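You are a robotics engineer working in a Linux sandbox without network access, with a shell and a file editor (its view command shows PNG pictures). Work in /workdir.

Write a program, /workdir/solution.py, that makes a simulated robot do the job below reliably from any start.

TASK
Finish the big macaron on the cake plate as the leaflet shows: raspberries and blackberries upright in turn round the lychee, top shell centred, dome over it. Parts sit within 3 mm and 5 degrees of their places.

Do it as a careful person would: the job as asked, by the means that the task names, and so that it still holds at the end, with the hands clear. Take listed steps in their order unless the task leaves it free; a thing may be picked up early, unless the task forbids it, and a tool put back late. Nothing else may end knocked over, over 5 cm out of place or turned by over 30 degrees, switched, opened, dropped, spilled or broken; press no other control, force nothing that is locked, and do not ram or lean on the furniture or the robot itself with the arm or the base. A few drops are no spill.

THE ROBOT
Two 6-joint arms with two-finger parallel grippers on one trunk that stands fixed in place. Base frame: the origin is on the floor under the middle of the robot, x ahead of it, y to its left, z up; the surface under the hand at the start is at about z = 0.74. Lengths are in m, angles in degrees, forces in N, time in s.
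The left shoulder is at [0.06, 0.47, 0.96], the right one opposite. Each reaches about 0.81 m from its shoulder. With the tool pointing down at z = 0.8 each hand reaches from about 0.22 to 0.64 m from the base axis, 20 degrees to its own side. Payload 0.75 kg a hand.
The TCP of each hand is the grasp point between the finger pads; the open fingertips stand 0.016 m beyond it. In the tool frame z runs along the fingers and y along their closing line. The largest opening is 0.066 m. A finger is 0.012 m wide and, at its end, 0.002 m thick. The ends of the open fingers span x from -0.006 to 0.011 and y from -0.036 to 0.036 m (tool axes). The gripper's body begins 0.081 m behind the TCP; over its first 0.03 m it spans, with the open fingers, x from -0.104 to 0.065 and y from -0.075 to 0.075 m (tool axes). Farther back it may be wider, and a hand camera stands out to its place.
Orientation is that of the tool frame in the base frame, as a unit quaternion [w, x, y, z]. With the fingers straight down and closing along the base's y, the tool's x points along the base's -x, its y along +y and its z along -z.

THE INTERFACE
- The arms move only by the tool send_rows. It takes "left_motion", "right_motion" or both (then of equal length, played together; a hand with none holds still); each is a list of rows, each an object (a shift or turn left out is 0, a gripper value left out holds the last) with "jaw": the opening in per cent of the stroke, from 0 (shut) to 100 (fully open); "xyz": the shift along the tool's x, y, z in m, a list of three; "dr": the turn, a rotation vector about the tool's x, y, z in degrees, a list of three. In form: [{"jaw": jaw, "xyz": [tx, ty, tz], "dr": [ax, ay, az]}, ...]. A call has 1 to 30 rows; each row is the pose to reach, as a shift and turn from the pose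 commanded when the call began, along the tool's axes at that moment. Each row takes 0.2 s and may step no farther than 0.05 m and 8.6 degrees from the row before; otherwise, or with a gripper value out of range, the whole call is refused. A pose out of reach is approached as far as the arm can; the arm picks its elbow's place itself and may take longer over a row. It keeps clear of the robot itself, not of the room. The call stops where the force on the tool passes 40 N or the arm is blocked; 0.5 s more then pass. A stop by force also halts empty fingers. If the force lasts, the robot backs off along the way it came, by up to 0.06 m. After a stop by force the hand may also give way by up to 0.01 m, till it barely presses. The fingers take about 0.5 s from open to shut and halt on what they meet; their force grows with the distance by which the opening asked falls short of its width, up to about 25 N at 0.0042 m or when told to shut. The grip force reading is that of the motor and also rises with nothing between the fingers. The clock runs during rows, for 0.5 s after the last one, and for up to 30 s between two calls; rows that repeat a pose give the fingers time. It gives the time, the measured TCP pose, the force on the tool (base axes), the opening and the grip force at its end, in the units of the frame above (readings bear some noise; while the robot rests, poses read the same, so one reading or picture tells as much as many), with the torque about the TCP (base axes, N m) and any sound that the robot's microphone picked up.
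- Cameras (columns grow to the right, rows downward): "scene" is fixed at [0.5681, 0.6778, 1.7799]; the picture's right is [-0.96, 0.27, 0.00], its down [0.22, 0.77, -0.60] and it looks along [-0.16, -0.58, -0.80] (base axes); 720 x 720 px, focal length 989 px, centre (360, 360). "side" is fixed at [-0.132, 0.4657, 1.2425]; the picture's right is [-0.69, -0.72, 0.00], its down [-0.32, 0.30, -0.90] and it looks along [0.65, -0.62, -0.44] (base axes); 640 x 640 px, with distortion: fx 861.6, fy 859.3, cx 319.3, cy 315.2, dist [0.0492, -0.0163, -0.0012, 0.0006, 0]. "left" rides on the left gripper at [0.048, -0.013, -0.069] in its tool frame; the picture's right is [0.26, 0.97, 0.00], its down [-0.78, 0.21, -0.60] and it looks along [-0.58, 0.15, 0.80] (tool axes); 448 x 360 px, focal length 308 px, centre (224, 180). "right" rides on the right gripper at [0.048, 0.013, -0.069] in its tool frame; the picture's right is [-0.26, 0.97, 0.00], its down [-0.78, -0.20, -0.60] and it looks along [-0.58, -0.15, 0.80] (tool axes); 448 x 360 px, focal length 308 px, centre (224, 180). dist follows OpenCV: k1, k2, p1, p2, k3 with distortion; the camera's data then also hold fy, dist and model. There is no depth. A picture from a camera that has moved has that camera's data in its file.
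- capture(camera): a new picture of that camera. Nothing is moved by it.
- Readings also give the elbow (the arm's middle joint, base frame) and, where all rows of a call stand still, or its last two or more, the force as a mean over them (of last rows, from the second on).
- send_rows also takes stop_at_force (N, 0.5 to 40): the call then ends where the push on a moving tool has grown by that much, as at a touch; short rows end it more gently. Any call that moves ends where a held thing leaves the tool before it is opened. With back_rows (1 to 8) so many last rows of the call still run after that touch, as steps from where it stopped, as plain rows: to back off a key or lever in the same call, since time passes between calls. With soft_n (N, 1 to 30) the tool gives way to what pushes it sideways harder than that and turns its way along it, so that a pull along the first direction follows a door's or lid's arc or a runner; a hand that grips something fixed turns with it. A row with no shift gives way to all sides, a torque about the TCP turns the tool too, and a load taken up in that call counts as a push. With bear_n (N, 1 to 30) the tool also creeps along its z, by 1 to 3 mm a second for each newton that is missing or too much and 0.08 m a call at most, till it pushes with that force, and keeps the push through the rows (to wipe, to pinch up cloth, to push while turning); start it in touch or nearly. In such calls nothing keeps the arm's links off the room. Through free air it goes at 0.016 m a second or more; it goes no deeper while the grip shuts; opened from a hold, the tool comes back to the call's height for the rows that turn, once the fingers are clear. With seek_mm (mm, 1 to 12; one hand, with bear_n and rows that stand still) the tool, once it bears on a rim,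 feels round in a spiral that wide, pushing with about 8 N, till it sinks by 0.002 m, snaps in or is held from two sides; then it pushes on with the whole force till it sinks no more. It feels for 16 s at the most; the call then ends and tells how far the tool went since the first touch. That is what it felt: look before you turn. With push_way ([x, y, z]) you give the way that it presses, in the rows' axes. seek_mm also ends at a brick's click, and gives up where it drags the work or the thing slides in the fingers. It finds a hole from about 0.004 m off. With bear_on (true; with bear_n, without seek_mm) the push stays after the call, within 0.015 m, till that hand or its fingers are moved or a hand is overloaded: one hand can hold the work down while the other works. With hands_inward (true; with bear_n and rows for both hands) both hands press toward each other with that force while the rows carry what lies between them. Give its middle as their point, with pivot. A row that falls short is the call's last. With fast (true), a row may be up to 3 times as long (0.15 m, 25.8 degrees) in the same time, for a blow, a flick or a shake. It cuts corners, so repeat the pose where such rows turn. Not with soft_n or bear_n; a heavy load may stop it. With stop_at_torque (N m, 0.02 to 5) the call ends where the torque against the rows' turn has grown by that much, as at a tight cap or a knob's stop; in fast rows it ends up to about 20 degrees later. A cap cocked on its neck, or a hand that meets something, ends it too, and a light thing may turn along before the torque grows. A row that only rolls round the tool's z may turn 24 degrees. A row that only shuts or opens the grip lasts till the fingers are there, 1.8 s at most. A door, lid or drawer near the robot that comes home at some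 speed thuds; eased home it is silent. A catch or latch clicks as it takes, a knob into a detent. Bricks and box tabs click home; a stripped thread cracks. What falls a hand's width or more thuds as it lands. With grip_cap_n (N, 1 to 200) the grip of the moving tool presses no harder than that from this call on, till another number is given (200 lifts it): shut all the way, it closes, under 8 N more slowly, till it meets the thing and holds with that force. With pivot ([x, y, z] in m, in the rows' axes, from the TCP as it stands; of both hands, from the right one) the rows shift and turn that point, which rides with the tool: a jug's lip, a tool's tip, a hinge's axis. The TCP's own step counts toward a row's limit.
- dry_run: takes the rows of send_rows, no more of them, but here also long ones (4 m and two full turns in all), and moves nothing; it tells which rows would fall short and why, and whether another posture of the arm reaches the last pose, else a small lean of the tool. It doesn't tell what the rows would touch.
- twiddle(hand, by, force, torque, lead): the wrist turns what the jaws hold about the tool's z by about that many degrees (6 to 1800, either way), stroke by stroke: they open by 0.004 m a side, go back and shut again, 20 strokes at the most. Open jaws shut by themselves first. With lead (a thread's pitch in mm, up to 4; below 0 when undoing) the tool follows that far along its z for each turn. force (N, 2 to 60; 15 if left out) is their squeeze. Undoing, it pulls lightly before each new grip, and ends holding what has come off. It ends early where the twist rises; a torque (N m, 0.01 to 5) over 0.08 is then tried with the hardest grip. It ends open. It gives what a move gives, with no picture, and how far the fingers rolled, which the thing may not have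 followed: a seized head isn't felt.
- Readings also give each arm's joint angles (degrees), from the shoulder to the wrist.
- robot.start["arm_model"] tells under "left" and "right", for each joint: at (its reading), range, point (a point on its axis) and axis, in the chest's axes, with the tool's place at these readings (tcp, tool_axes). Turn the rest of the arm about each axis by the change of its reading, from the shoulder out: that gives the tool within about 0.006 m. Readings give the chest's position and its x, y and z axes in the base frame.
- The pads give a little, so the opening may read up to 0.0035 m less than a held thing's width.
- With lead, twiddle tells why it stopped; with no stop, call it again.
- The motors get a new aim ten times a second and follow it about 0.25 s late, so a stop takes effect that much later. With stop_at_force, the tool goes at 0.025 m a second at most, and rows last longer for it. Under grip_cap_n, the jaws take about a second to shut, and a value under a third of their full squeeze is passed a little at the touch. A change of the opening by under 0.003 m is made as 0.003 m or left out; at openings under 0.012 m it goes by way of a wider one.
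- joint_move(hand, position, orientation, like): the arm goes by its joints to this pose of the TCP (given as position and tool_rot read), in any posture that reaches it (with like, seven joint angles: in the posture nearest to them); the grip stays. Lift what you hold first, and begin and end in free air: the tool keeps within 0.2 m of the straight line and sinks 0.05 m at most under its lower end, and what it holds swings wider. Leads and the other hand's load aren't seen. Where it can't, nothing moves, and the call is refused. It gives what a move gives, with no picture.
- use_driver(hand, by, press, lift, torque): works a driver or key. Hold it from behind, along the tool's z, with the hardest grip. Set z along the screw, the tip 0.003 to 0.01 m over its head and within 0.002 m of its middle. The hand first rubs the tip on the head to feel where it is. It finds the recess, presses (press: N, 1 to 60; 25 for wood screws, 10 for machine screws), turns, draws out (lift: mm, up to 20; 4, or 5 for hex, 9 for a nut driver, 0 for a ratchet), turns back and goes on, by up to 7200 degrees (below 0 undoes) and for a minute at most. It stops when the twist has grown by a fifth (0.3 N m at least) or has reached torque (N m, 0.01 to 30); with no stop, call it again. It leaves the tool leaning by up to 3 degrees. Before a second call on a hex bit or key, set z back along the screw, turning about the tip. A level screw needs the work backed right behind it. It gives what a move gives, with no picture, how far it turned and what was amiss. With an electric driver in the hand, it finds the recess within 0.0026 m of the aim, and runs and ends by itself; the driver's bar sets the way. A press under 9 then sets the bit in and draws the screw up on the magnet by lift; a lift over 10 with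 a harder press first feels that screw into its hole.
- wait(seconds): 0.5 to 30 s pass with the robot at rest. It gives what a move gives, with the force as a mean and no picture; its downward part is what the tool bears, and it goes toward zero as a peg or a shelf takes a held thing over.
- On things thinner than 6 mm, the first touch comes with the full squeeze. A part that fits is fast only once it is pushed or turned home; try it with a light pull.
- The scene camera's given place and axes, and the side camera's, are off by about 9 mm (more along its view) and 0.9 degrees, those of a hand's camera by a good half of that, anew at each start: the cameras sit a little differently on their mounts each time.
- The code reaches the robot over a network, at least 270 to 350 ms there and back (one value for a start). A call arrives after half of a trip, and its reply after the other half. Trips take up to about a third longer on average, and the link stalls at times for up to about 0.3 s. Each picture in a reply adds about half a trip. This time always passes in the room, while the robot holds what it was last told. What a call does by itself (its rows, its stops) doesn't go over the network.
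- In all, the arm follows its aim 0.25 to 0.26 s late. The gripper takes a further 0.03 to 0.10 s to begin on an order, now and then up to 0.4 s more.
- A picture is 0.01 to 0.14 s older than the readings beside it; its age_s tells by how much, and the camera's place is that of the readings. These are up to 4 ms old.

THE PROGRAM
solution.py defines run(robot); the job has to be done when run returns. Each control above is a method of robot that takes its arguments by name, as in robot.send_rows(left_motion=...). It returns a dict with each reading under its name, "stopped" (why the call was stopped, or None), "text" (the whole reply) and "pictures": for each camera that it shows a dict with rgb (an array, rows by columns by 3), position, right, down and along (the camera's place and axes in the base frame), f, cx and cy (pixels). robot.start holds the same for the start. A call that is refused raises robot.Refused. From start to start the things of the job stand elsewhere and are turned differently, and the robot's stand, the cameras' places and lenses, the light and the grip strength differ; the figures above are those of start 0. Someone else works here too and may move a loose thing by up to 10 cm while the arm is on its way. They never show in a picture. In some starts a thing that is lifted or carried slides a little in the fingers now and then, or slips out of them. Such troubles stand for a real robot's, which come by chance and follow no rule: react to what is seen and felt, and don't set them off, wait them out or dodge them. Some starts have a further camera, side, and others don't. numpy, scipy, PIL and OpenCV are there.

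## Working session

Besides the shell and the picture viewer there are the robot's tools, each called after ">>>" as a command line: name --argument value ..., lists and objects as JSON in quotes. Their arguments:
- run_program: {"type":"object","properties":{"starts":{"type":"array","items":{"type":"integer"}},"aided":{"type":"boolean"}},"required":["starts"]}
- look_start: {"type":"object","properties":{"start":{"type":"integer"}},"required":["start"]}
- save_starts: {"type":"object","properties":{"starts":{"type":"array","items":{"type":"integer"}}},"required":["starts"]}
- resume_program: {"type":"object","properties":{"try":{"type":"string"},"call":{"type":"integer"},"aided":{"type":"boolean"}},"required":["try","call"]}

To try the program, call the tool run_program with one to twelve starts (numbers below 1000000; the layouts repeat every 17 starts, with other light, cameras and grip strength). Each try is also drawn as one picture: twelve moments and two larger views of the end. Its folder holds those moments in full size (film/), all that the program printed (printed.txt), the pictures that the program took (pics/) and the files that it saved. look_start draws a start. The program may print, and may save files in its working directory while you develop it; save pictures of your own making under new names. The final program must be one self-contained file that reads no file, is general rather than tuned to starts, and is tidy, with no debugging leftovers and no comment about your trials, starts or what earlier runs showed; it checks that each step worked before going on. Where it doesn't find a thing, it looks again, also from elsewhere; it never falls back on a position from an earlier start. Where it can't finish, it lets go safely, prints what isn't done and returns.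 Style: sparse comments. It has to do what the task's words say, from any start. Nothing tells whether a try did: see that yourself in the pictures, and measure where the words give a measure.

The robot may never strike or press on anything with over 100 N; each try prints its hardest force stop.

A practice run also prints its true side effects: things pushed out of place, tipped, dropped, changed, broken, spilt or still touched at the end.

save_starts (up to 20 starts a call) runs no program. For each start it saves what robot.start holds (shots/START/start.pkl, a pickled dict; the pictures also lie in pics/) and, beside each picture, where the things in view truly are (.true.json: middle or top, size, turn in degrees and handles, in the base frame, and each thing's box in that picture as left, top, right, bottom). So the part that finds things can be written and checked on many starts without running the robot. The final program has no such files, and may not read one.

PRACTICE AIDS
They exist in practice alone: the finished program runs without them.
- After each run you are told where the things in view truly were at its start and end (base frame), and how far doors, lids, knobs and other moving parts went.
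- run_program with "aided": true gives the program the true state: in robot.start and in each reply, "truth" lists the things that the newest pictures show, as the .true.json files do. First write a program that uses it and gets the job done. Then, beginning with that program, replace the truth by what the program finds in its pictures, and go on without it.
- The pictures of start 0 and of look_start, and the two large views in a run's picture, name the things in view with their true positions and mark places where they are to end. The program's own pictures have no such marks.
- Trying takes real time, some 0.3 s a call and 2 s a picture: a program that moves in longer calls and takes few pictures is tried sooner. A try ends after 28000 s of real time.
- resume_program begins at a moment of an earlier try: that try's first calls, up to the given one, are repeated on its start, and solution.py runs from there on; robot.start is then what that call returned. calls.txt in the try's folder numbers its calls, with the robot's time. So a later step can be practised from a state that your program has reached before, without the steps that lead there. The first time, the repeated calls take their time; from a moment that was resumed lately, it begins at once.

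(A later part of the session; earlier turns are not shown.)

```bash
cd /workdir && cat src/c_x_berry.py src/d_arm.py
```

```text
# A berry's drupelets, ring by ring: count, phase, radius and height in mm.
DRUPELETS = np.vstack([ring(count, phase * np.pi / count) * radius + UP * (height - 10)
                       for count, phase, radius, height in ((5, 1, 2.6, 18.8), (9, 0, 5.1, 16.2), (11, 1, 6.6, 13.3),
                                                            (12, 0, 7.1, 9.6), (12, 1, 6.9, 6.0), (10, 0, 5.6, 2.5))])
DRUPELET = 2.35
SPOTS = np.linspace(-16, 16, 97, dtype=np.float32)
CORE = np.s_[12:-12:2, 12:-12:2]


def detail(image, mask, blur):
    """The fine pattern of an image within a mask."""
    mask = np.atleast_3d(np.float32(mask))
    fine, coarse = (np.atleast_3d(cv2.GaussianBlur(np.atleast_3d(np.float32(image)) * mask, (0, 0), s))
                    / np.atleast_3d(cv2.GaussianBlur(mask, (0, 0), s) + 1e-4) for s in (blur, 3.5))
    return np.squeeze((fine - coarse) * mask)


def draw_berry(R, shift, distance):
    """Shadings of a berry seen along z on the grid of SPOTS, and the inside of its silhouette."""
    centres = DRUPELETS @ R.T
    centres = np.float32(centres[centres[:, 2] < 3.5] + shift)
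    x, y = ((SPOTS[:, None] * (1 + centres[:, 2] / distance) - centres[:, k]) / DRUPELET for k in (0, 1))
    z = np.sqrt(np.maximum((1 - x * x) - (y * y)[:, None], 0))
    nearest = ((z > 0) * (99 - centres[:, 2] + DRUPELET * z)).argmax(-1)
    rows, columns = np.indices(nearest.shape)
    z = z[rows, columns, nearest]
    x, y = x[columns, nearest] * (z > 0), y[rows, nearest] * (z > 0)
    inside = cv2.erode(cv2.dilate(np.uint8(z > 0), np.ones((3, 3))), np.ones((7, 7))) > 0
    peak = np.square(z * z)
    return np.dstack([peak * peak, np.square(1 - z) * (1 - z), z, x, y, x * peak, y * peak]), inside


@functools.cache
def berry_gallery(count=700):
    """A berry drawn from all sides: its turns, its patterns and their masks."""
    turns = [turn([np.arccos(1 - (2 * k + 1) / count), 0, 0]) @ turn(UP * 2.39996 * k) for k in range(count)]
    drawn = (draw_berry(R, np.zeros(3), 115) for R in turns)
    patterns, masks = zip(*[(detail(shadings[..., 0] + RIM * shadings[..., 1], inside, 1.1)[CORE].ravel(), inside[CORE].ravel())
                            for shadings, inside in drawn])
    return np.array(turns), np.array(patterns), np.float32(masks)


RIM=1.5; TRIES=3; RW=0.5; BL=0.6; EPS=0.02; PRE=16
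def berry_pose(view, p, R, reach=0.002, most=180):
    """Reads a berry's pose from the pattern of its drupelets, within reach of p and most degrees of lean from R."""
    centre = p + R[:, 2] * 0.01
    distance = norm(centre - view.p)
    along = (centre - view.p) / distance
    right = np.cross(view.R[:, 1], along)
    axes = tidy(np.array([right, np.cross(along, right), along]).T)
    uv = view.project(centre + (SPOTS[:, None] * axes[:, 0] + SPOTS[:, None, None] * axes[:, 1]) * MM)
    red, green = (np.log(view.sample(channel, uv, 1) + 0.03) for channel in (view.red, view.green))
    shown = (view.sample(view.hidden, uv, 1) < 0.01) & (green < np.median(green[33:64, 33:64]) + 0.9)
    pattern = detail(RW * red + (1 - RW) * green, shown, BL)
    pattern /= np.sqrt(cv2.GaussianBlur(pattern ** 2, (0, 0), 5)) + EPS

    turns, patterns, masks = berry_gallery()
    n = min(6, int(reach / MM * 1.5))
    steps, guesses = [(i, j) for i in range(-n, n + 1) for j in range(-n, n + 1) if i * i + j * j <= n * n + 1], []
    for roll in range(0, 360, 8):
        spin = turn(UP * rad(roll))
        allowed = np.flatnonzero(turns[:, :, 2] @ (axes @ spin).T @ R[:, 2] >= np.cos(rad(most)) - 1e-9)
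        if not len(allowed):
            continue
        turned = cv2.warpAffine(pattern, cv2.getRotationMatrix2D((48, 48), roll, 1), pattern.shape)
        cuts = np.array([np.roll(turned, (-2 * j, -2 * i), (0, 1))[CORE].ravel() for i, j in steps])
        scores = cuts @ patterns[allowed].T / np.sqrt((cuts ** 2 @ masks[allowed].T + 1) * (patterns[allowed] ** 2).sum(1))
        for k in np.argsort(-scores.max(0))[:3]:
            guesses.append((scores[:, k].max(), spin @ turns[allowed[k]], spin @ [*steps[scores[:, k].argmax()], 0] / 1.5))

    def refine(turned, shift, rounds):
        for left in range(rounds, -1, -1):
            shadings, inside = draw_berry(turned, shift, distance / MM)
            mask = inside & shown
            if mask.sum() < 500:
                return Match(p, R)
            shadings, seen = detail(shadings, mask, 1.1)[mask], detail(pattern, mask, 0.3)[mask]
            weights = np.linalg.lstsq(shadings, seen, rcond=None)[0]
            miss = seen - shadings @ weights
            if left:
                nudges = np.diag([0.25, 0.25, 3, 0.035, 0.035, 0.035])
                drawn = np.dstack([draw_berry(turn(x[3:]) @ turned, shift + x[:3], distance / MM)[0] @ weights
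                                   for x in np.vstack([nudges, -nudges])])
                J = detail(drawn[..., :6] - drawn[..., 6:], mask, 1.1)[mask] / 2
                step = nudges @ np.linalg.solve(J.T @ J + np.diag([1, 1, 30, 1, 1, 1]), J.T @ miss)
                turned, shift = turn(step[3:]) @ turned, shift + step[:3]
        found = axes @ turned
        return Match(centre + axes @ shift * MM - found[:, 2] * 0.01, found, mask.sum() / inside.sum(), 1 - miss.var() / seen.var())

    chosen = []
    for _, turned, shift in sorted(guesses, key=lambda guess: -guess[0]):
        if len(chosen) < PRE and all(norm(turn_of(turned @ other.T)) > 0.2 for other, _ in chosen):
            chosen.append((turned, shift))
    chosen.sort(key=lambda guess: -refine(*guess, 0).support)
    LAST[:] = [refine(*guess, 2) for guess in chosen[:TRIES]]
    return max(LAST, key=lambda match: match.support * match.seen ** 0.5)
LAST=[]
CAMERA_P = np.array([47.8, -12.6, -69.0]) * MM
CAMERA_R = tidy([[0.256, -0.77575, -0.57678], [0.96667, 0.2054, 0.15275], [0.0, -0.59667, 0.8025]])
# Silhouette lines of a finger in the tool frame (mm): start, direction, sampled stretch, outward side.
FINGER_LINES = [((-1.6, 0.05, 16.7), (9.9, 0, 0), (0.15, 0.85, 10), 1),
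                ((-1.6, 0.05, 16.7), (-0.356, 0.098, -1), (2, 45, 24), -1),
                ((8.27, 1.86, 16.7), (0.203, 0.437, -1), (2, 35, 24), 1)]
MOUNT_SPREAD = np.array([4, 3, 5, 0.35, 0.35, 0.35])
JOINT_SPREAD = np.array([0.6, 0.7, 0.7, 1.5, 0.8, 3.0])


class Trouble(Exception):
    """A step did not work out."""


def patch(a, b, c, d, step):
    """Points over the four-sided face a-b-d-c, given in mm."""
    a, b, c, d = (np.array(corner, float) for corner in (a, b, c, d))
    u = np.linspace(0, 1, int(max(norm(b - a), norm(d - c)) / step) + 2)[:, None, None]
    v = np.linspace(0, 1, int(max(norm(c - a), norm(d - b)) / step) + 2)[:, None]
    return ((a + (b - a) * u) * (1 - v) + (c + (d - c) * u) * v).reshape(-1, 3) * MM


FINGER = np.vstack([patch((-2, 0, 16.7), (8.5, 0, 16.7), (-9, 1, -3), (12.5, 1, -3), 4),
                    patch((-2, 2, 16.7), (8.5, 2, 16.7), (-9, 10, -3), (12.5, 10.5, -3), 4),
                    patch((-9, 10, -3), (12.5, 10.5, -3), (-27, 34, -60), (25, 34, -60), 16),
                    patch((-9, 1, -3), (12.5, 1, -3), (-27, 6, -60), (25, 6, -60), 22),
                    patch((25, 8, -60), (25, 30, -60), (66, 12, -78), (66, 30, -78), 16)])
BODY = np.vstack([patch((-25, -76, -76), (25, -76, -76), (-25, 76, -76), (25, 76, -76), 20),
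                  patch((42, -20, -63), (42, 20, -63), (62, -20, -74), (62, 20, -74), 16),
                  patch((-40, -24, -84), (-40, 24, -84), (-104, -24, -98), (-104, 24, -98), 20),
                  patch((-128, -24, -120), (-128, 24, -120), (-118, -24, -150), (-118, 24, -150), 25)])


def hand_points(width):
    finger = FINGER + [0, width / 2, 0]
    return np.vstack([finger, finger * [1, -1, 1], BODY])


class Arm:
    """One arm with its camera. Poses and joint angles are the true ones, as far as they are calibrated."""

    def __init__(self, robot, side):
        self.robot, self.side = robot, side
        self.chain = Chain(robot.start, side)
        self.mirror = np.array([1, 1 if side == "left" else -1, 1])
        self.joint_error, self.mount, self.finger_mount, self.lift = np.zeros(6), np.zeros(6), np.zeros(6), 0.0
        self.drag = np.zeros((2, 6))
        self.sightings, self.landmarks = [], []
        self.wood = (0.0, None)
        self.load, self.parked = None, False
        self.read(robot.start)
        self.aim = self.motors + self.lag(self.q, 0)

    def read(self, reply):
        w, x, y, z = reply[self.side + "_tool_rot"]
        self.angles = reply[self.side + "_joint angles"]
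        q = rad(self.angles)[JOINTS]
        p, R, J = self.chain.jacobian(q)
        error = np.r_[reply[self.side + "_position"] - p, turn_of(Rotation.from_quat([x, y, z, w]).as_matrix() @ R.T)]
        weight = np.repeat([0.05 * MM, rad(0.07)], 3) ** -2.0
        self.motors = q + np.linalg.solve(J.T * weight @ J + np.eye(6) / rad(0.15) ** 2, J.T * weight @ error)
        self.width = reply[self.side + "_grip_width"]

    @property
    def q(self):
        return self.motors + self.joint_error

    def pose(self, q=None):
        p, R = self.chain.pose(self.q if q is None else q)
        return p + UP * self.lift, R

    def where(self, point):
        p, R = self.pose()
        return p + R @ point

    def joints_for(self, p, R, exact=True):
        """Joint angles for a tool pose, or None where the arm can't take it with room to spare."""
        p = p - UP * self.lift
        q = self.chain.seed(p, R)
        if q is not None and exact:
            q = self.chain.solve(p, R, q)
        if q is None:
            return None
        motors, limits, spare = q - self.joint_error, self.chain.limits, 0.0 if exact else 1.0
        ok = (np.all(motors > limits[:, 0] + rad(6 + 2 * spare)) and np.all(motors < limits[:, 1] - rad(0.6 + 1.2 * spare))
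              and motors[4] > rad(10 + 3 * spare) and abs(motors[3]) < rad(100))
        return q if ok else None

    def outline(self, q, width):
        """Points on the hand and under the forearm."""
        p, R, points, _ = self.chain.frames(q)
        forearm = np.linspace(points[4], points[2], 8) - UP * 0.045
        return np.vstack([hand_points(width) @ R.T + p, forearm]) + UP * self.lift

    def carried(self, q=None):
        """The part in the hand, in the base frame."""
        p, R = self.pose(q)
        return Thing(self.load.kind, p + R @ self.load.p, R @ self.load.R)

    def lag(self, q, way):
        """How far the command has to lead each joint that moves this way (-1, 0 or 1)."""
        p, R, points, _ = self.chain.frames(q)
        out = at(points[4] - points[1], 0)
        out /= norm(out)
        load = (0.5 * points[2] + points[4] + 0.65 * (p - 0.12 * R[:, 2]) - 2.15 * points[1]) @ out
        sag = rad([-0.05, 0.26 - 1.66 * load, -0.4, 0.0, 0.02, -0.07])
        friction = rad([0.13, 0.26 + 0.6 * load, 0.4, 0.09, 0.21, 0.13])
        return sag + way * friction + (self.drag[0] * (1 - way) + self.drag[1] * (1 + way)) / 2

    def send(self, aims, width=None, **options):
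        for first in range(0, len(aims), 30):
            p0, R0 = self.chain.pose(self.aim)
            rows = [{"xyz": (R0.T @ (p - p0)).tolist(), "dr": np.degrees(turn_of(R0.T @ R)).tolist()}
                    for p, R in map(self.chain.pose, aims[first:first + 30])]
            if width is not None:
                rows[0]["jaw"] = float(np.clip(100 * width / STROKE, 0, 100))
            reply = self.robot.send_rows(**{self.side + "_motion": rows}, **options)
            self.read(reply)
            self.aim = aims[first:first + 30][-1]
            if reply["stopped"] or "short by" in reply["text"]:
                self.aim = self.motors + self.lag(self.q, 0)
                raise Trouble(f"the {self.side} arm stopped: {reply['stopped'] or 'out of reach'}")

    def swing(self, p, R):
        """Goes to a pose in free air by the robot's own joint move, which also sets the commanded pose."""
        x, y, z, w = Rotation.from_matrix(R).as_quat().tolist()
        q = self.chain.solve(p, R, self.chain.seed(p, R))
        like = np.degrees(np.insert(q, 2, 0)).tolist()
        self.read(self.robot.joint_move(hand=self.side, position=p.tolist(), orientation=[w, x, y, z], like=like))
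        self.aim = q

    def follow(self, goals, pace=1.0, width=None, joints=True):
        """Runs through joint goals, easing in and out, with the joints' sag and friction made up for."""
        start = self.q
        path = [start]
        for goal in goals:
            (p0, R0), (p1, R1), origin = self.pose(path[-1]), self.pose(goal), path[-1]
            size = max(norm(p1 - p0) / 0.024, norm(turn_of(R1 @ R0.T)) / rad(4.4), np.abs(goal - origin).max() / rad(6))
            shares = np.linspace(0, 1, int(np.ceil(size / pace + 1e-6)) + 1)[1:]
            path += [origin + (goal - origin) * u * u * (3 - 2 * u) for u in shares]
        way, aims = np.zeros(6), []
        for before, after in zip(path, path[1:]):
            moving = (np.abs(after - before) > rad(0.02)) & joints
            previous, way = way, np.where(moving, np.sign(after - before), way)
            if (way != previous)[:3].any():
                aims.append(before + self.lag(before, way))
            aims.append(after + self.lag(after, way))
        rest = path[-1] + self.lag(path[-1], 0)
        self.send([aim - self.joint_error for aim in aims + [aims[-1], aims[-1], rest]], width)
        short = np.clip(path[-1] - self.q, -rad(0.6), rad(0.6))
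        self.drag += 0.25 * short * np.array([way < 0, way > 0])

    def solve(self, p, R):
        q = self.joints_for(p, R)
        if q is None:
            raise Trouble(f"the {self.side} arm can't reach {np.round(p, 3)}")
        return q

    def bring(self, point, target, R, across, height):
        """Brings a point of the tool to a target close by; the wrist alone takes up the last bit."""
        for attempt in range(9):
            miss = target - self.where(point)
            askew = norm(turn_of(self.pose()[1] @ R.T))
            slack = 1 + 0.1 * attempt
            if norm(miss[:2]) < across * slack and abs(miss[2]) < height * slack and askew < rad(2.5):
                return
            J = self.chain.jacobian(self.q)[2]
            wrist = (J[:3] + np.cross(J[3:].T, self.pose()[1] @ point).T)[:, 3:5]
            trim = np.linalg.solve(wrist[:2].T @ wrist[:2] + 0.02 ** 2 * np.eye(2), wrist[:2].T @ miss[:2])
            left = miss - wrist @ trim
            if askew + norm(trim) < rad(2.3) and abs(left[2]) < height * slack and norm(left[:2]) < across / 2:
                self.follow([self.q + np.r_[0, 0, 0, trim, 0]], joints=np.arange(6) > 2)
            else:
                self.follow([self.solve(target - R @ point, R)], 0.4)
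        raise Trouble(f"the {self.side} hand doesn't get to its place")

    def set_jaws(self, width, force=None):
        options = {} if force is None else {"grip_cap_n": force}
        self.send([self.aim] * 2, width, **options)

    def camera_on_tool(self, mount):
        flip = np.diag(self.mirror)
        return (CAMERA_P * self.mirror + mount[:3] * MM,
                flip @ CAMERA_R @ np.diag(self.mirror[[1, 0, 2]]) @ turn(rad(mount[3:])))

    def place_camera(self, view):
        """Gives a view of this arm its camera pose as now calibrated, and hides the fingers in it."""
        (p, R), (offset, axes) = self.pose(view.motors + self.joint_error), self.camera_on_tool(self.mount)
        view.p, view.R = p + R @ offset, R @ axes
        view.hidden[:] = 0
        corners = np.array([np.add(start, np.multiply(way, t)) for start, way, _, _ in FINGER_LINES[1:] for t in (0, 66)])
        for side in (-1, 1):
            view.hide((corners * MM + [0, view.width / 2, 0]) * [1, side, 1] @ R.T + p)
        return view

    def look(self):
        picture = self.robot.capture(camera=self.side)["pictures"][self.side]
        self.wood = max(self.wood, wood_colour(picture["rgb"]), key=lambda wood: wood[0] + (wood[1] is not None))
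        view = View(picture, self.wood[1])
        view.arm, view.motors, view.width = self, self.motors, self.width
        return self.place_camera(view)

    def calibrate_mount(self, views):
        """Finds where the camera sits on the hand from the fingers' silhouettes."""
        def pixels(view, points, mount):
            offset, axes = self.camera_on_tool(mount)
            return view.pixels((points - offset) @ axes)

        lines = []
        for view in map(copy.copy, views):
            view.hidden = np.zeros_like(view.hidden)
            for side in (-1, 1):
                for start, way, stretch, outward in FINGER_LINES:
                    points = (np.add(start, np.outer(np.linspace(*stretch), way)) * MM + [0, view.width / 2, 0])
                    lines.append((view, points * [1, side, 1], np.multiply(way, [MM, side * MM, MM]), side * outward))
        mount = self.finger_mount
        for span in (30, 20, 12, 6, 3, 2):
            marks = []
            for view, points, way, outward in lines:
                uv = pixels(view, points, mount)
                along = pixels(view, points + 0.05 * way, mount) - uv
                normals = along[:, ::-1] * [outward, -outward] / norm(along, axis=1)[:, None]
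                edges, found, _ = view.edges("finger", uv, normals, span, 0.12)
                marks.append((view, points[found], edges[found], normals[found]))

            def misses(x):
                return np.concatenate([((pixels(view, points, x) - edges) * normals).sum(1)
                                       for view, points, edges, normals in marks] + [0.5 * x / MOUNT_SPREAD])

            result = least_squares(misses, mount, loss="cauchy", f_scale=max(0.4, span / 5), max_nfev=10)
            mount = result.x
        self.finger_mount = self.mount = mount
        return np.sum(np.abs(result.fun) < 0.7) > 55 * len(views)

    def note(self, view, kind, point, z, depth_share):
        """Keeps the sighting of a fixed point of known height z for the calibration."""
        local, spot = (point - view.p) @ view.R, view.slide(point, z)
        known = [k for k, (other, place) in enumerate(self.landmarks) if other is kind and gap(place, spot) < 0.02]
        if not known:
            self.landmarks.append((kind, spot))
        landmark = known[0] if known else len(self.landmarks) - 1
        sight = np.outer(local, local) / (local @ local)
        across = 0.25 * MM + 0.001 * norm(local)
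        weight = (np.eye(3) - sight) / across + sight / (across + depth_share * norm(local))
        self.sightings.append((landmark, tuple(view.motors), local, weight, z))

    def calibrate_joints(self):
        """Fits the joints' zero errors so that every landmark stays put and at its height."""
        index, postures, local, weight, z = map(np.array, zip(*self.sightings))
        postures, posture = np.unique(postures, axis=0, return_inverse=True)

        def adopt(x):
            self.joint_error, self.lift = rad(x[:6]), x[6] * MM
            self.mount = self.finger_mount + x[7:]

        def misses(x):
            adopt(x)
            offset, axes = self.camera_on_tool(self.mount)
            p, R = (np.array(part)[posture] for part in zip(*[self.pose(q + self.joint_error) for q in postures]))
            points = p + np.einsum("nij,nj->ni", R, offset + local @ axes.T) - np.outer(z, UP)
            W = weight @ (R @ axes).transpose(0, 2, 1)
            info = (W.transpose(0, 2, 1) @ W)[:, :2]
            A, b = np.zeros((index.max() + 1, 2, 2)), np.zeros((index.max() + 1, 2, 1))
            np.add.at(A, index, info[..., :2])
            np.add.at(b, index, info @ points[..., None])
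            places = np.linalg.solve(A, b)[..., 0]
            self.landmarks = [(kind, place) for (kind, _), place in zip(self.landmarks, places)]
            points[:, :2] -= places[index]
            return np.r_[(W @ points[..., None]).ravel(), x / np.r_[JOINT_SPREAD, 1.5, 0.3, 0.3, 0.4, 0.15, 0.15, 0.15]]

        x = np.r_[np.degrees(self.joint_error), self.lift / MM, self.mount - self.finger_mount]
        result = least_squares(misses, x, loss="soft_l1", f_scale=1.5, max_nfev=25)
        return float(np.median(np.abs(misses(result.x))))
```

```bash
cd /workdir && cat src/e_table.py src/f_plan.py
```

```text
# Seats on the plate: eight wells, then the lychee's well, the top shell's place and the dome's.
SEATS = np.vstack([WELLS + UP * 0.030, np.outer([0.030, 0.051, 0.010], UP)])
CENTRE, TOP, COVER = 8, 9, 10
STOCK = {SHELL: 1, DOME: 1, RASPBERRY: 4, BLACKBERRY: 4, LYCHEE: 1}
FIELD, FIELD_HALF, FIELD_STEP = np.array([0.5, -0.05]), 0.5, 0.004
LEAFLET_WIDTH, LEAFLET_TOP, LEAFLET_SLOPE = 0.42, 1.005, 0.506


def level(R):
    return turn(UP * rad(bearing(R[:, 0])))


class Table:
    """The map of what stands on the table."""

    def __init__(self):
        self.plate = self.dish = self.leaflet = self.wood = None
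        self.loose, self.seated = [], {}

    def things(self):
        return self.loose + list(self.seated.values()) + [thing for thing in (self.plate,) if thing]

    def seat(self, k):
        return self.plate.p + self.plate.R @ SEATS[k]

    def move_plate(self, p, R):
        for thing in self.seated.values():
            thing.p = p + R @ self.plate.R.T @ (thing.p - self.plate.p)
        self.plate.p, self.plate.R = p, R

    def in_dish(self, p, margin=0.0):
        return self.dish is not None and np.abs((p - self.dish.p) @ self.dish.R)[:2].max() < 0.08 - margin

    def floor(self, kind, p):
        return DISH_FLOOR if self.in_dish(p) else TABLE

    def before_leaflet(self, points):
        """Distance from the points to the leaflet, negative behind its face."""
        if self.leaflet is None:
            return np.ones(len(points))
        ahead, aside, height = ((points - self.leaflet.p) @ self.leaflet.R).T
        return np.max([(LEAFLET_SLOPE * height - ahead) / np.hypot(1, LEAFLET_SLOPE),
                       np.abs(aside) - LEAFLET_WIDTH / 2, points[:, 2] - LEAFLET_TOP], axis=0)

    def room(self, points, skip=(), gripped=None):
        """The least distance from the points to anything, beyond the margin which that thing needs."""
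        x, y, z = points.T
        room = min(z.min() - TABLE - 0.003, self.before_leaflet(points).min() - 0.008,
                   np.maximum(x - 0.168, z - 0.87).min() - 0.012, np.maximum(y + 0.51, z - 0.83).min())
        for thing in self.things():
            if thing in skip:
                continue
            kind = thing.kind
            low = points[z < thing.p[2] + kind.height + 0.03] - thing.p
            r, height = norm(low[:, :2], axis=1), low[:, 2]
            if not len(r) or r.min() > kind.radius + 0.04:
                continue
            close = thing is gripped or thing is self.plate or thing in self.seated.values()
            margin = 0.0 if close else 0.003 + 0.1 * kind.radius
            for radius, top, rounding in kind.solids[int(thing is gripped):]:
                out, over = r - radius + rounding, height - top + rounding
                distance = np.hypot(np.maximum(out, 0), np.maximum(over, 0)) + np.minimum(np.maximum(out, over), 0)
                room = min(room, distance.min() - rounding - margin)
        return room

    def bare(self, p, radius):
        """Whether the table top was seen to be empty all round p."""
        column, row = np.int32((p[:2] - FIELD + FIELD_HALF) / FIELD_STEP)
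        n = int(radius / FIELD_STEP)
        return n <= min(row, column) and self.wood[row - n:row + n + 1, column - n:column + n + 1].mean() > 0.85

    def read_ground(self, views):
        """Maps the bare table top and the leaflet's foot, a straight border with paper behind it."""
        wood, seen, borders = 0, 0, []
        for view in views:
            colours = (ramp(view.rg + view.gb, -0.22, -0.12) * ramp(np.abs(view.rg), 0.16, 0.1) * ramp(view.green, 0.3, 0.5),
                       PLATE.colour(view) * ramp(view.green, 0.7, 0.95))
            (near, valid, grid), (paper, _, _) = (view.from_above(colour, FIELD, FIELD_HALF, TABLE, FIELD_STEP)
                                                  for colour in colours)
            wood, seen = wood + near, seen + valid
            borders.append(np.roll(near, 2, 1) * np.roll(paper, -2, 1))
        self.wood, border = wood / np.maximum(seen, 0.5), np.max(borders, axis=0)
        for thing in filter(None, (self.dish, self.plate)):
            border[norm(grid[..., :2] - thing.p[:2], axis=-1) < 1.25 * thing.kind.blob] = 0
        evidence = np.float32(border * ramp(grid[..., 0], 0.95, 0.8) - np.roll(self.wood, -8, 1))
        best, middle = 0.08, (len(border) - 1) / 2
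        for angle in range(-30, 31):
            turned = cv2.warpAffine(evidence, cv2.getRotationMatrix2D((middle, middle), angle, 1), evidence.shape)
            score = cv2.blur(turned, (3, int(LEAFLET_WIDTH / FIELD_STEP)), borderType=cv2.BORDER_CONSTANT) * LEAFLET_WIDTH
            if score.max() > best:
                best, R = score.max(), turn(UP * rad(angle))
                row, column = np.unravel_index(score.argmax(), score.shape)
                self.leaflet = Thing(None, at(FIELD, TABLE) + R @ [column - middle, row - middle, 0] * FIELD_STEP, R)
        dbg('leaflet', best, self.leaflet and (self.leaflet.p, bearing(self.leaflet.R[:, 0])))

    def candidates(self, views, kind):
        """Sightings of one kind over all views, the most trustworthy first."""
        z = TABLE + 0.002 * (kind.grip is not None)
        found = [(match.merit() * view.scale(match.p) ** 0.3, view, match) for view in views
                 for match in view.find(kind, view.middle(), 0.45, z, 0.005, 14 if kind.radius < 0.02 else 4)]
        things = []
        for _, view, match in sorted(found, key=lambda entry: -entry[0]):
            p = match.p
            if kind is not SHELL:
                z = self.floor(kind, p) if kind.grip else TABLE
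                p = at(view.slide(p + UP * kind.middle, z + kind.middle), z)
            if self.before_leaflet(p[None])[0] > -0.01 and 0.17 < p[0] and -0.56 < p[1] < 0.4:
                things.append(Thing(kind, p, level(match.R)))
        return things

    def read(self, views):
        """Draws the map anew from pictures; what is seated rides on the plate."""
        for again in (False, True):
            plate = next(iter(self.candidates(views, PLATE)), None)
            if plate and self.plate:
                self.move_plate(plate.p, self.plate.R)
            self.plate = self.plate or plate
            dishes = [dish for dish in self.candidates(views, DISH) if not plate or gap(dish.p, plate.p) > 0.12]
            self.dish = next(iter(dishes), self.dish)
            if not again:
                self.read_ground(views)
        self.loose = []
        for kind, count in STOCK.items():
            count -= sum(thing.kind is kind for thing in self.seated.values())
            for thing in self.candidates(views, kind):
                if count > 0 and all(gap(thing.p, other.p) > other.kind.solids[-1, 0] + 0.012 for other in self.things()):
                    self.loose.append(thing)
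                    count -= 1

    def fit_plate(self, view, search=False, rise=0.0003, lean=0.1):
        """The plate's pose from its rim, the cream's edge and the empty wells."""
        view = view.without(self.loose + list(self.seated.values()))
        body = [PLATE.outlines[0], CREAM_EDGE]
        wells = [edge for k, edge in enumerate(WELL_EDGES) if k not in self.seated]
        match = fit([view], body, self.plate.p, self.plate.R, 0.02 if search else 0.005, rise, lean)
        turns = np.arange(-20, 21, 5) if search and len(wells) > 1 else [0]
        return max((fit([view], body + wells, match.p, turn(UP * rad(angle)) @ match.R, 0.002, rise, lean,
                        3 if search else 0.5) for angle in turns), key=Match.merit)
HOVER = 0.028
APPROACH = 0.018
TILTS = (0, 6, 12, 17, 22, 26, 30, 34, 38, 42, 46, 50)


def watch_offset(R, hover):
    """From where a part is looked at: above it and drawn back along the fingers."""
    return UP * hover - at(R[:, 2], 0) * min(hover, HOVER) * 1.2


class Leg:
    """One pick and one put by one arm; the tool keeps its tilt, so the part stays upright."""

    def __init__(self, cost=np.inf, arm=None, tilt=0, thing=None, pick_yaw=0, goal=None, put_yaw=0):
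        self.cost, self.arm, self.tilt, self.thing = cost, arm, tilt, thing
        self.pick_yaw, self.goal, self.put_yaw = pick_yaw, goal, put_yaw


class Goal:
    """A place to put a part: a seat on the plate, or a resting place on the way."""

    def __init__(self, p, seat=None, cost=0.0):
        self.p, self.seat, self.cost = p, seat, cost


class Planner:
    """Chooses arm, tilt and yaw for moving a part, given the map as it is now."""

    def __init__(self, table, arms):
        self.table, self.arms, self.known = table, arms, {}

    def stance_cost(self, arm, kind, p, R, tilt, picking, skip):
        grip, base = kind.grip, kind.grip.base(tilt)
        width = grip.width + (APPROACH if picking else grip.release)
        hover = HOVER if picking else grip.hover
        offsets = (UP * 0, UP * hover / 2, UP * hover, watch_offset(R, hover))
        postures = [arm.joints_for(p + offset - R @ base, R, exact=False) for offset in offsets]
        if any(q is None for q in postures):
            return np.inf
        there = copy.copy(self.table)
        target = Thing(kind, p)
        there.loose = [thing for thing in there.loose if thing is not skip] + [target]
        there.seated = {k: thing for k, thing in there.seated.items() if thing is not skip}
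        room = min(there.room(arm.outline(q, width), gripped=target) for q in postures)
        wrist, elbow = min(q[4] for q in postures), postures[0][2]
        return np.inf if room < 0 else (2 * ramp(room, 0.004, 0) ** 2 + 2 * ramp(wrist, rad(35), rad(10)) ** 2
                                        + (1.5 if picking else 3) * ramp(elbow, rad(65), rad(25)) ** 2)

    def stance(self, arm, thing, p, tilt, picking):
        """The cheapest yaw for the tool over p, as (cost, yaw)."""
        key = (arm.side, id(thing), tuple(p), tilt, picking)
            outward, best = bearing(p - arm.chain.shoulder), (np.inf, 0)
            for aside in sorted(range(-150, 151, 6), key=abs):
                cost = (aside / 70) ** 2 * (1 + abs(tilt) / 20)
                if cost >= best[0]:
                    break
                cost += self.stance_cost(arm, thing.kind, p, facing(outward + aside, tilt), tilt, picking, thing)
                best = min(best, (cost, outward + aside))
            self.known[key] = best

    def leg(self, thing, source, goals, limit=np.inf):
        """The cheapest way to take the thing from source to one of the goals."""
        best = Leg(limit)
        for tilt, arm in itertools.product(TILTS, self.arms):
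            cost = (tilt / 17) ** 2
            if cost >= best.cost:
                break
            pick_cost, pick_yaw = self.stance(arm, thing, source, tilt, True)
            for goal in goals:
                if cost + pick_cost + goal.cost < best.cost:
                    put_cost, put_yaw = self.stance(arm, thing, goal.p, tilt, False)
                    total = cost + pick_cost + put_cost + goal.cost
                    if total < best.cost:
                        best = Leg(total, arm, tilt, thing, pick_yaw, goal, put_yaw)
        return best if best.arm else Leg()

    def resting_places(self, thing):
        """Free places where a part can wait for the other hand: in the dish if it fits, else on the table."""
        table, kind, goals = self.table, thing.kind, []
        if kind.radius < 0.02 and table.dish:
            spots = [table.dish.p + table.dish.R @ [x, y, 0] for x, y in itertools.product(np.linspace(-0.054, 0.054, 5), repeat=2)]
            goals += [Goal(at(spot, DISH_FLOOR), cost=2.5) for spot in spots]
        spots = [np.array([x, y, TABLE]) for x in np.arange(0.26, 0.6, 0.04) for y in np.arange(-0.3, 0.15, 0.04)]
        goals += [Goal(spot, cost=8.0) for spot in spots if table.bare(spot, kind.radius + 0.025)]
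        others = [other for other in table.things() if other is not thing]
        return [goal for goal in goals if gap(goal.p, thing.p) > 0.04
                and all(gap(goal.p, other.p) > other.kind.radius + kind.radius + 0.016 for other in others)]

    def next_leg(self, things, goals):
        """The first leg of the cheapest way to get one of the things to one of the goals."""
        best = Leg()
        for thing in things:
            best = min(best, self.leg(thing, thing.p, goals, best.cost), key=lambda leg: leg.cost)
        total = best.cost
        for thing in things:
            def stretch(place):
                return sum(max(0.55, min(max(gap(arm.chain.shoulder, p) for p in (place.p, end)) for arm in self.arms))
                           for end in (thing.p, goals[0].p))

            places = sorted(self.resting_places(thing), key=stretch) if total > 2.5 else []
            for cost in sorted({place.cost for place in places}):
                for place in [place for place in places if place.cost == cost][:3]:
                    first = self.leg(thing, thing.p, [place], total)
                    second = self.leg(thing, place.p, goals, total - first.cost) if first.arm else first
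                    if first.cost + second.cost < total:
                        best, total = first, first.cost + second.cost
        dbg('plan', total, best.arm and (best.arm.side, best.thing.kind.name, best.thing.p, 'tilt', best.tilt, 'yaw', round(best.pick_yaw), round(best.put_yaw), 'seat', best.goal.seat, best.goal.p))
        return best

    def route(self, arm, goal, width):
        """Joint waypoints to the goal posture, no higher than it takes to keep clear of everything."""
        def room(q):
            points = arm.outline(q, width)
            if arm.load:
                load = arm.carried(q)
                points = np.vstack([points, load.kind.hull @ load.R.T + load.p])
            return self.table.room(points)

        def raised(q, z):
            p, R = arm.pose(q)
            inward = at(arm.chain.shoulder - p, 0)
            options = (arm.joints_for(at(p + inward * share, z), R) for share in np.arange(0, 0.4, 0.03))
            return next((option for option in options if option is not None), q) if z > p[2] else q

        ends = [(arm.pose(q)[0], room(q)) for q in (arm.q, goal)]
        best = (-0.004, None)
        for rise in (0, 0.015, 0.03, 0.05, 0.07, 0.1, 0.13, 0.17, 0.22):
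            z = min(p[2] for p, _ in ends) + rise
            path, slack = [arm.q, raised(arm.q, z), raised(goal, z), goal], np.inf
            for a, b in zip(path, path[1:]):
                for q in np.linspace(a, b, int(np.abs(b - a).max() / rad(2)) + 2):
                    wanted = min(0.012, *(near + 0.15 * norm(arm.pose(q)[0] - p) for p, near in ends))
                    slack = min(slack, room(q) - wanted)
            if slack > best[0]:
                best = (slack, [b for a, b in zip(path, path[1:]) if np.abs(b - a).max() > 1e-6])
            if slack > -0.001:
                break
        if best[1] is None:
            raise Trouble(f"no clear way for the {arm.side} arm")
        return best[1]

    def viewpoint(self, arm, target, aside, tilt, distance):
        """A posture in the clear from which the camera looks at the target, or None."""
        offset, axes = arm.camera_on_tool(arm.mount)
        outward = bearing(target - arm.chain.shoulder)
        for farther, more, share in itertools.product((0, 0.04, 0.08, 0.14), (0, 8, 16, 24), (1, 0.5)):
            R = facing(outward + aside * share, tilt + more)
            q = arm.joints_for(target - R @ (offset + axes[:, 2] * (distance + farther)), R)
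            if q is not None and self.table.room(arm.outline(q, STROKE)) > 0.025:
                return q
        return None
```

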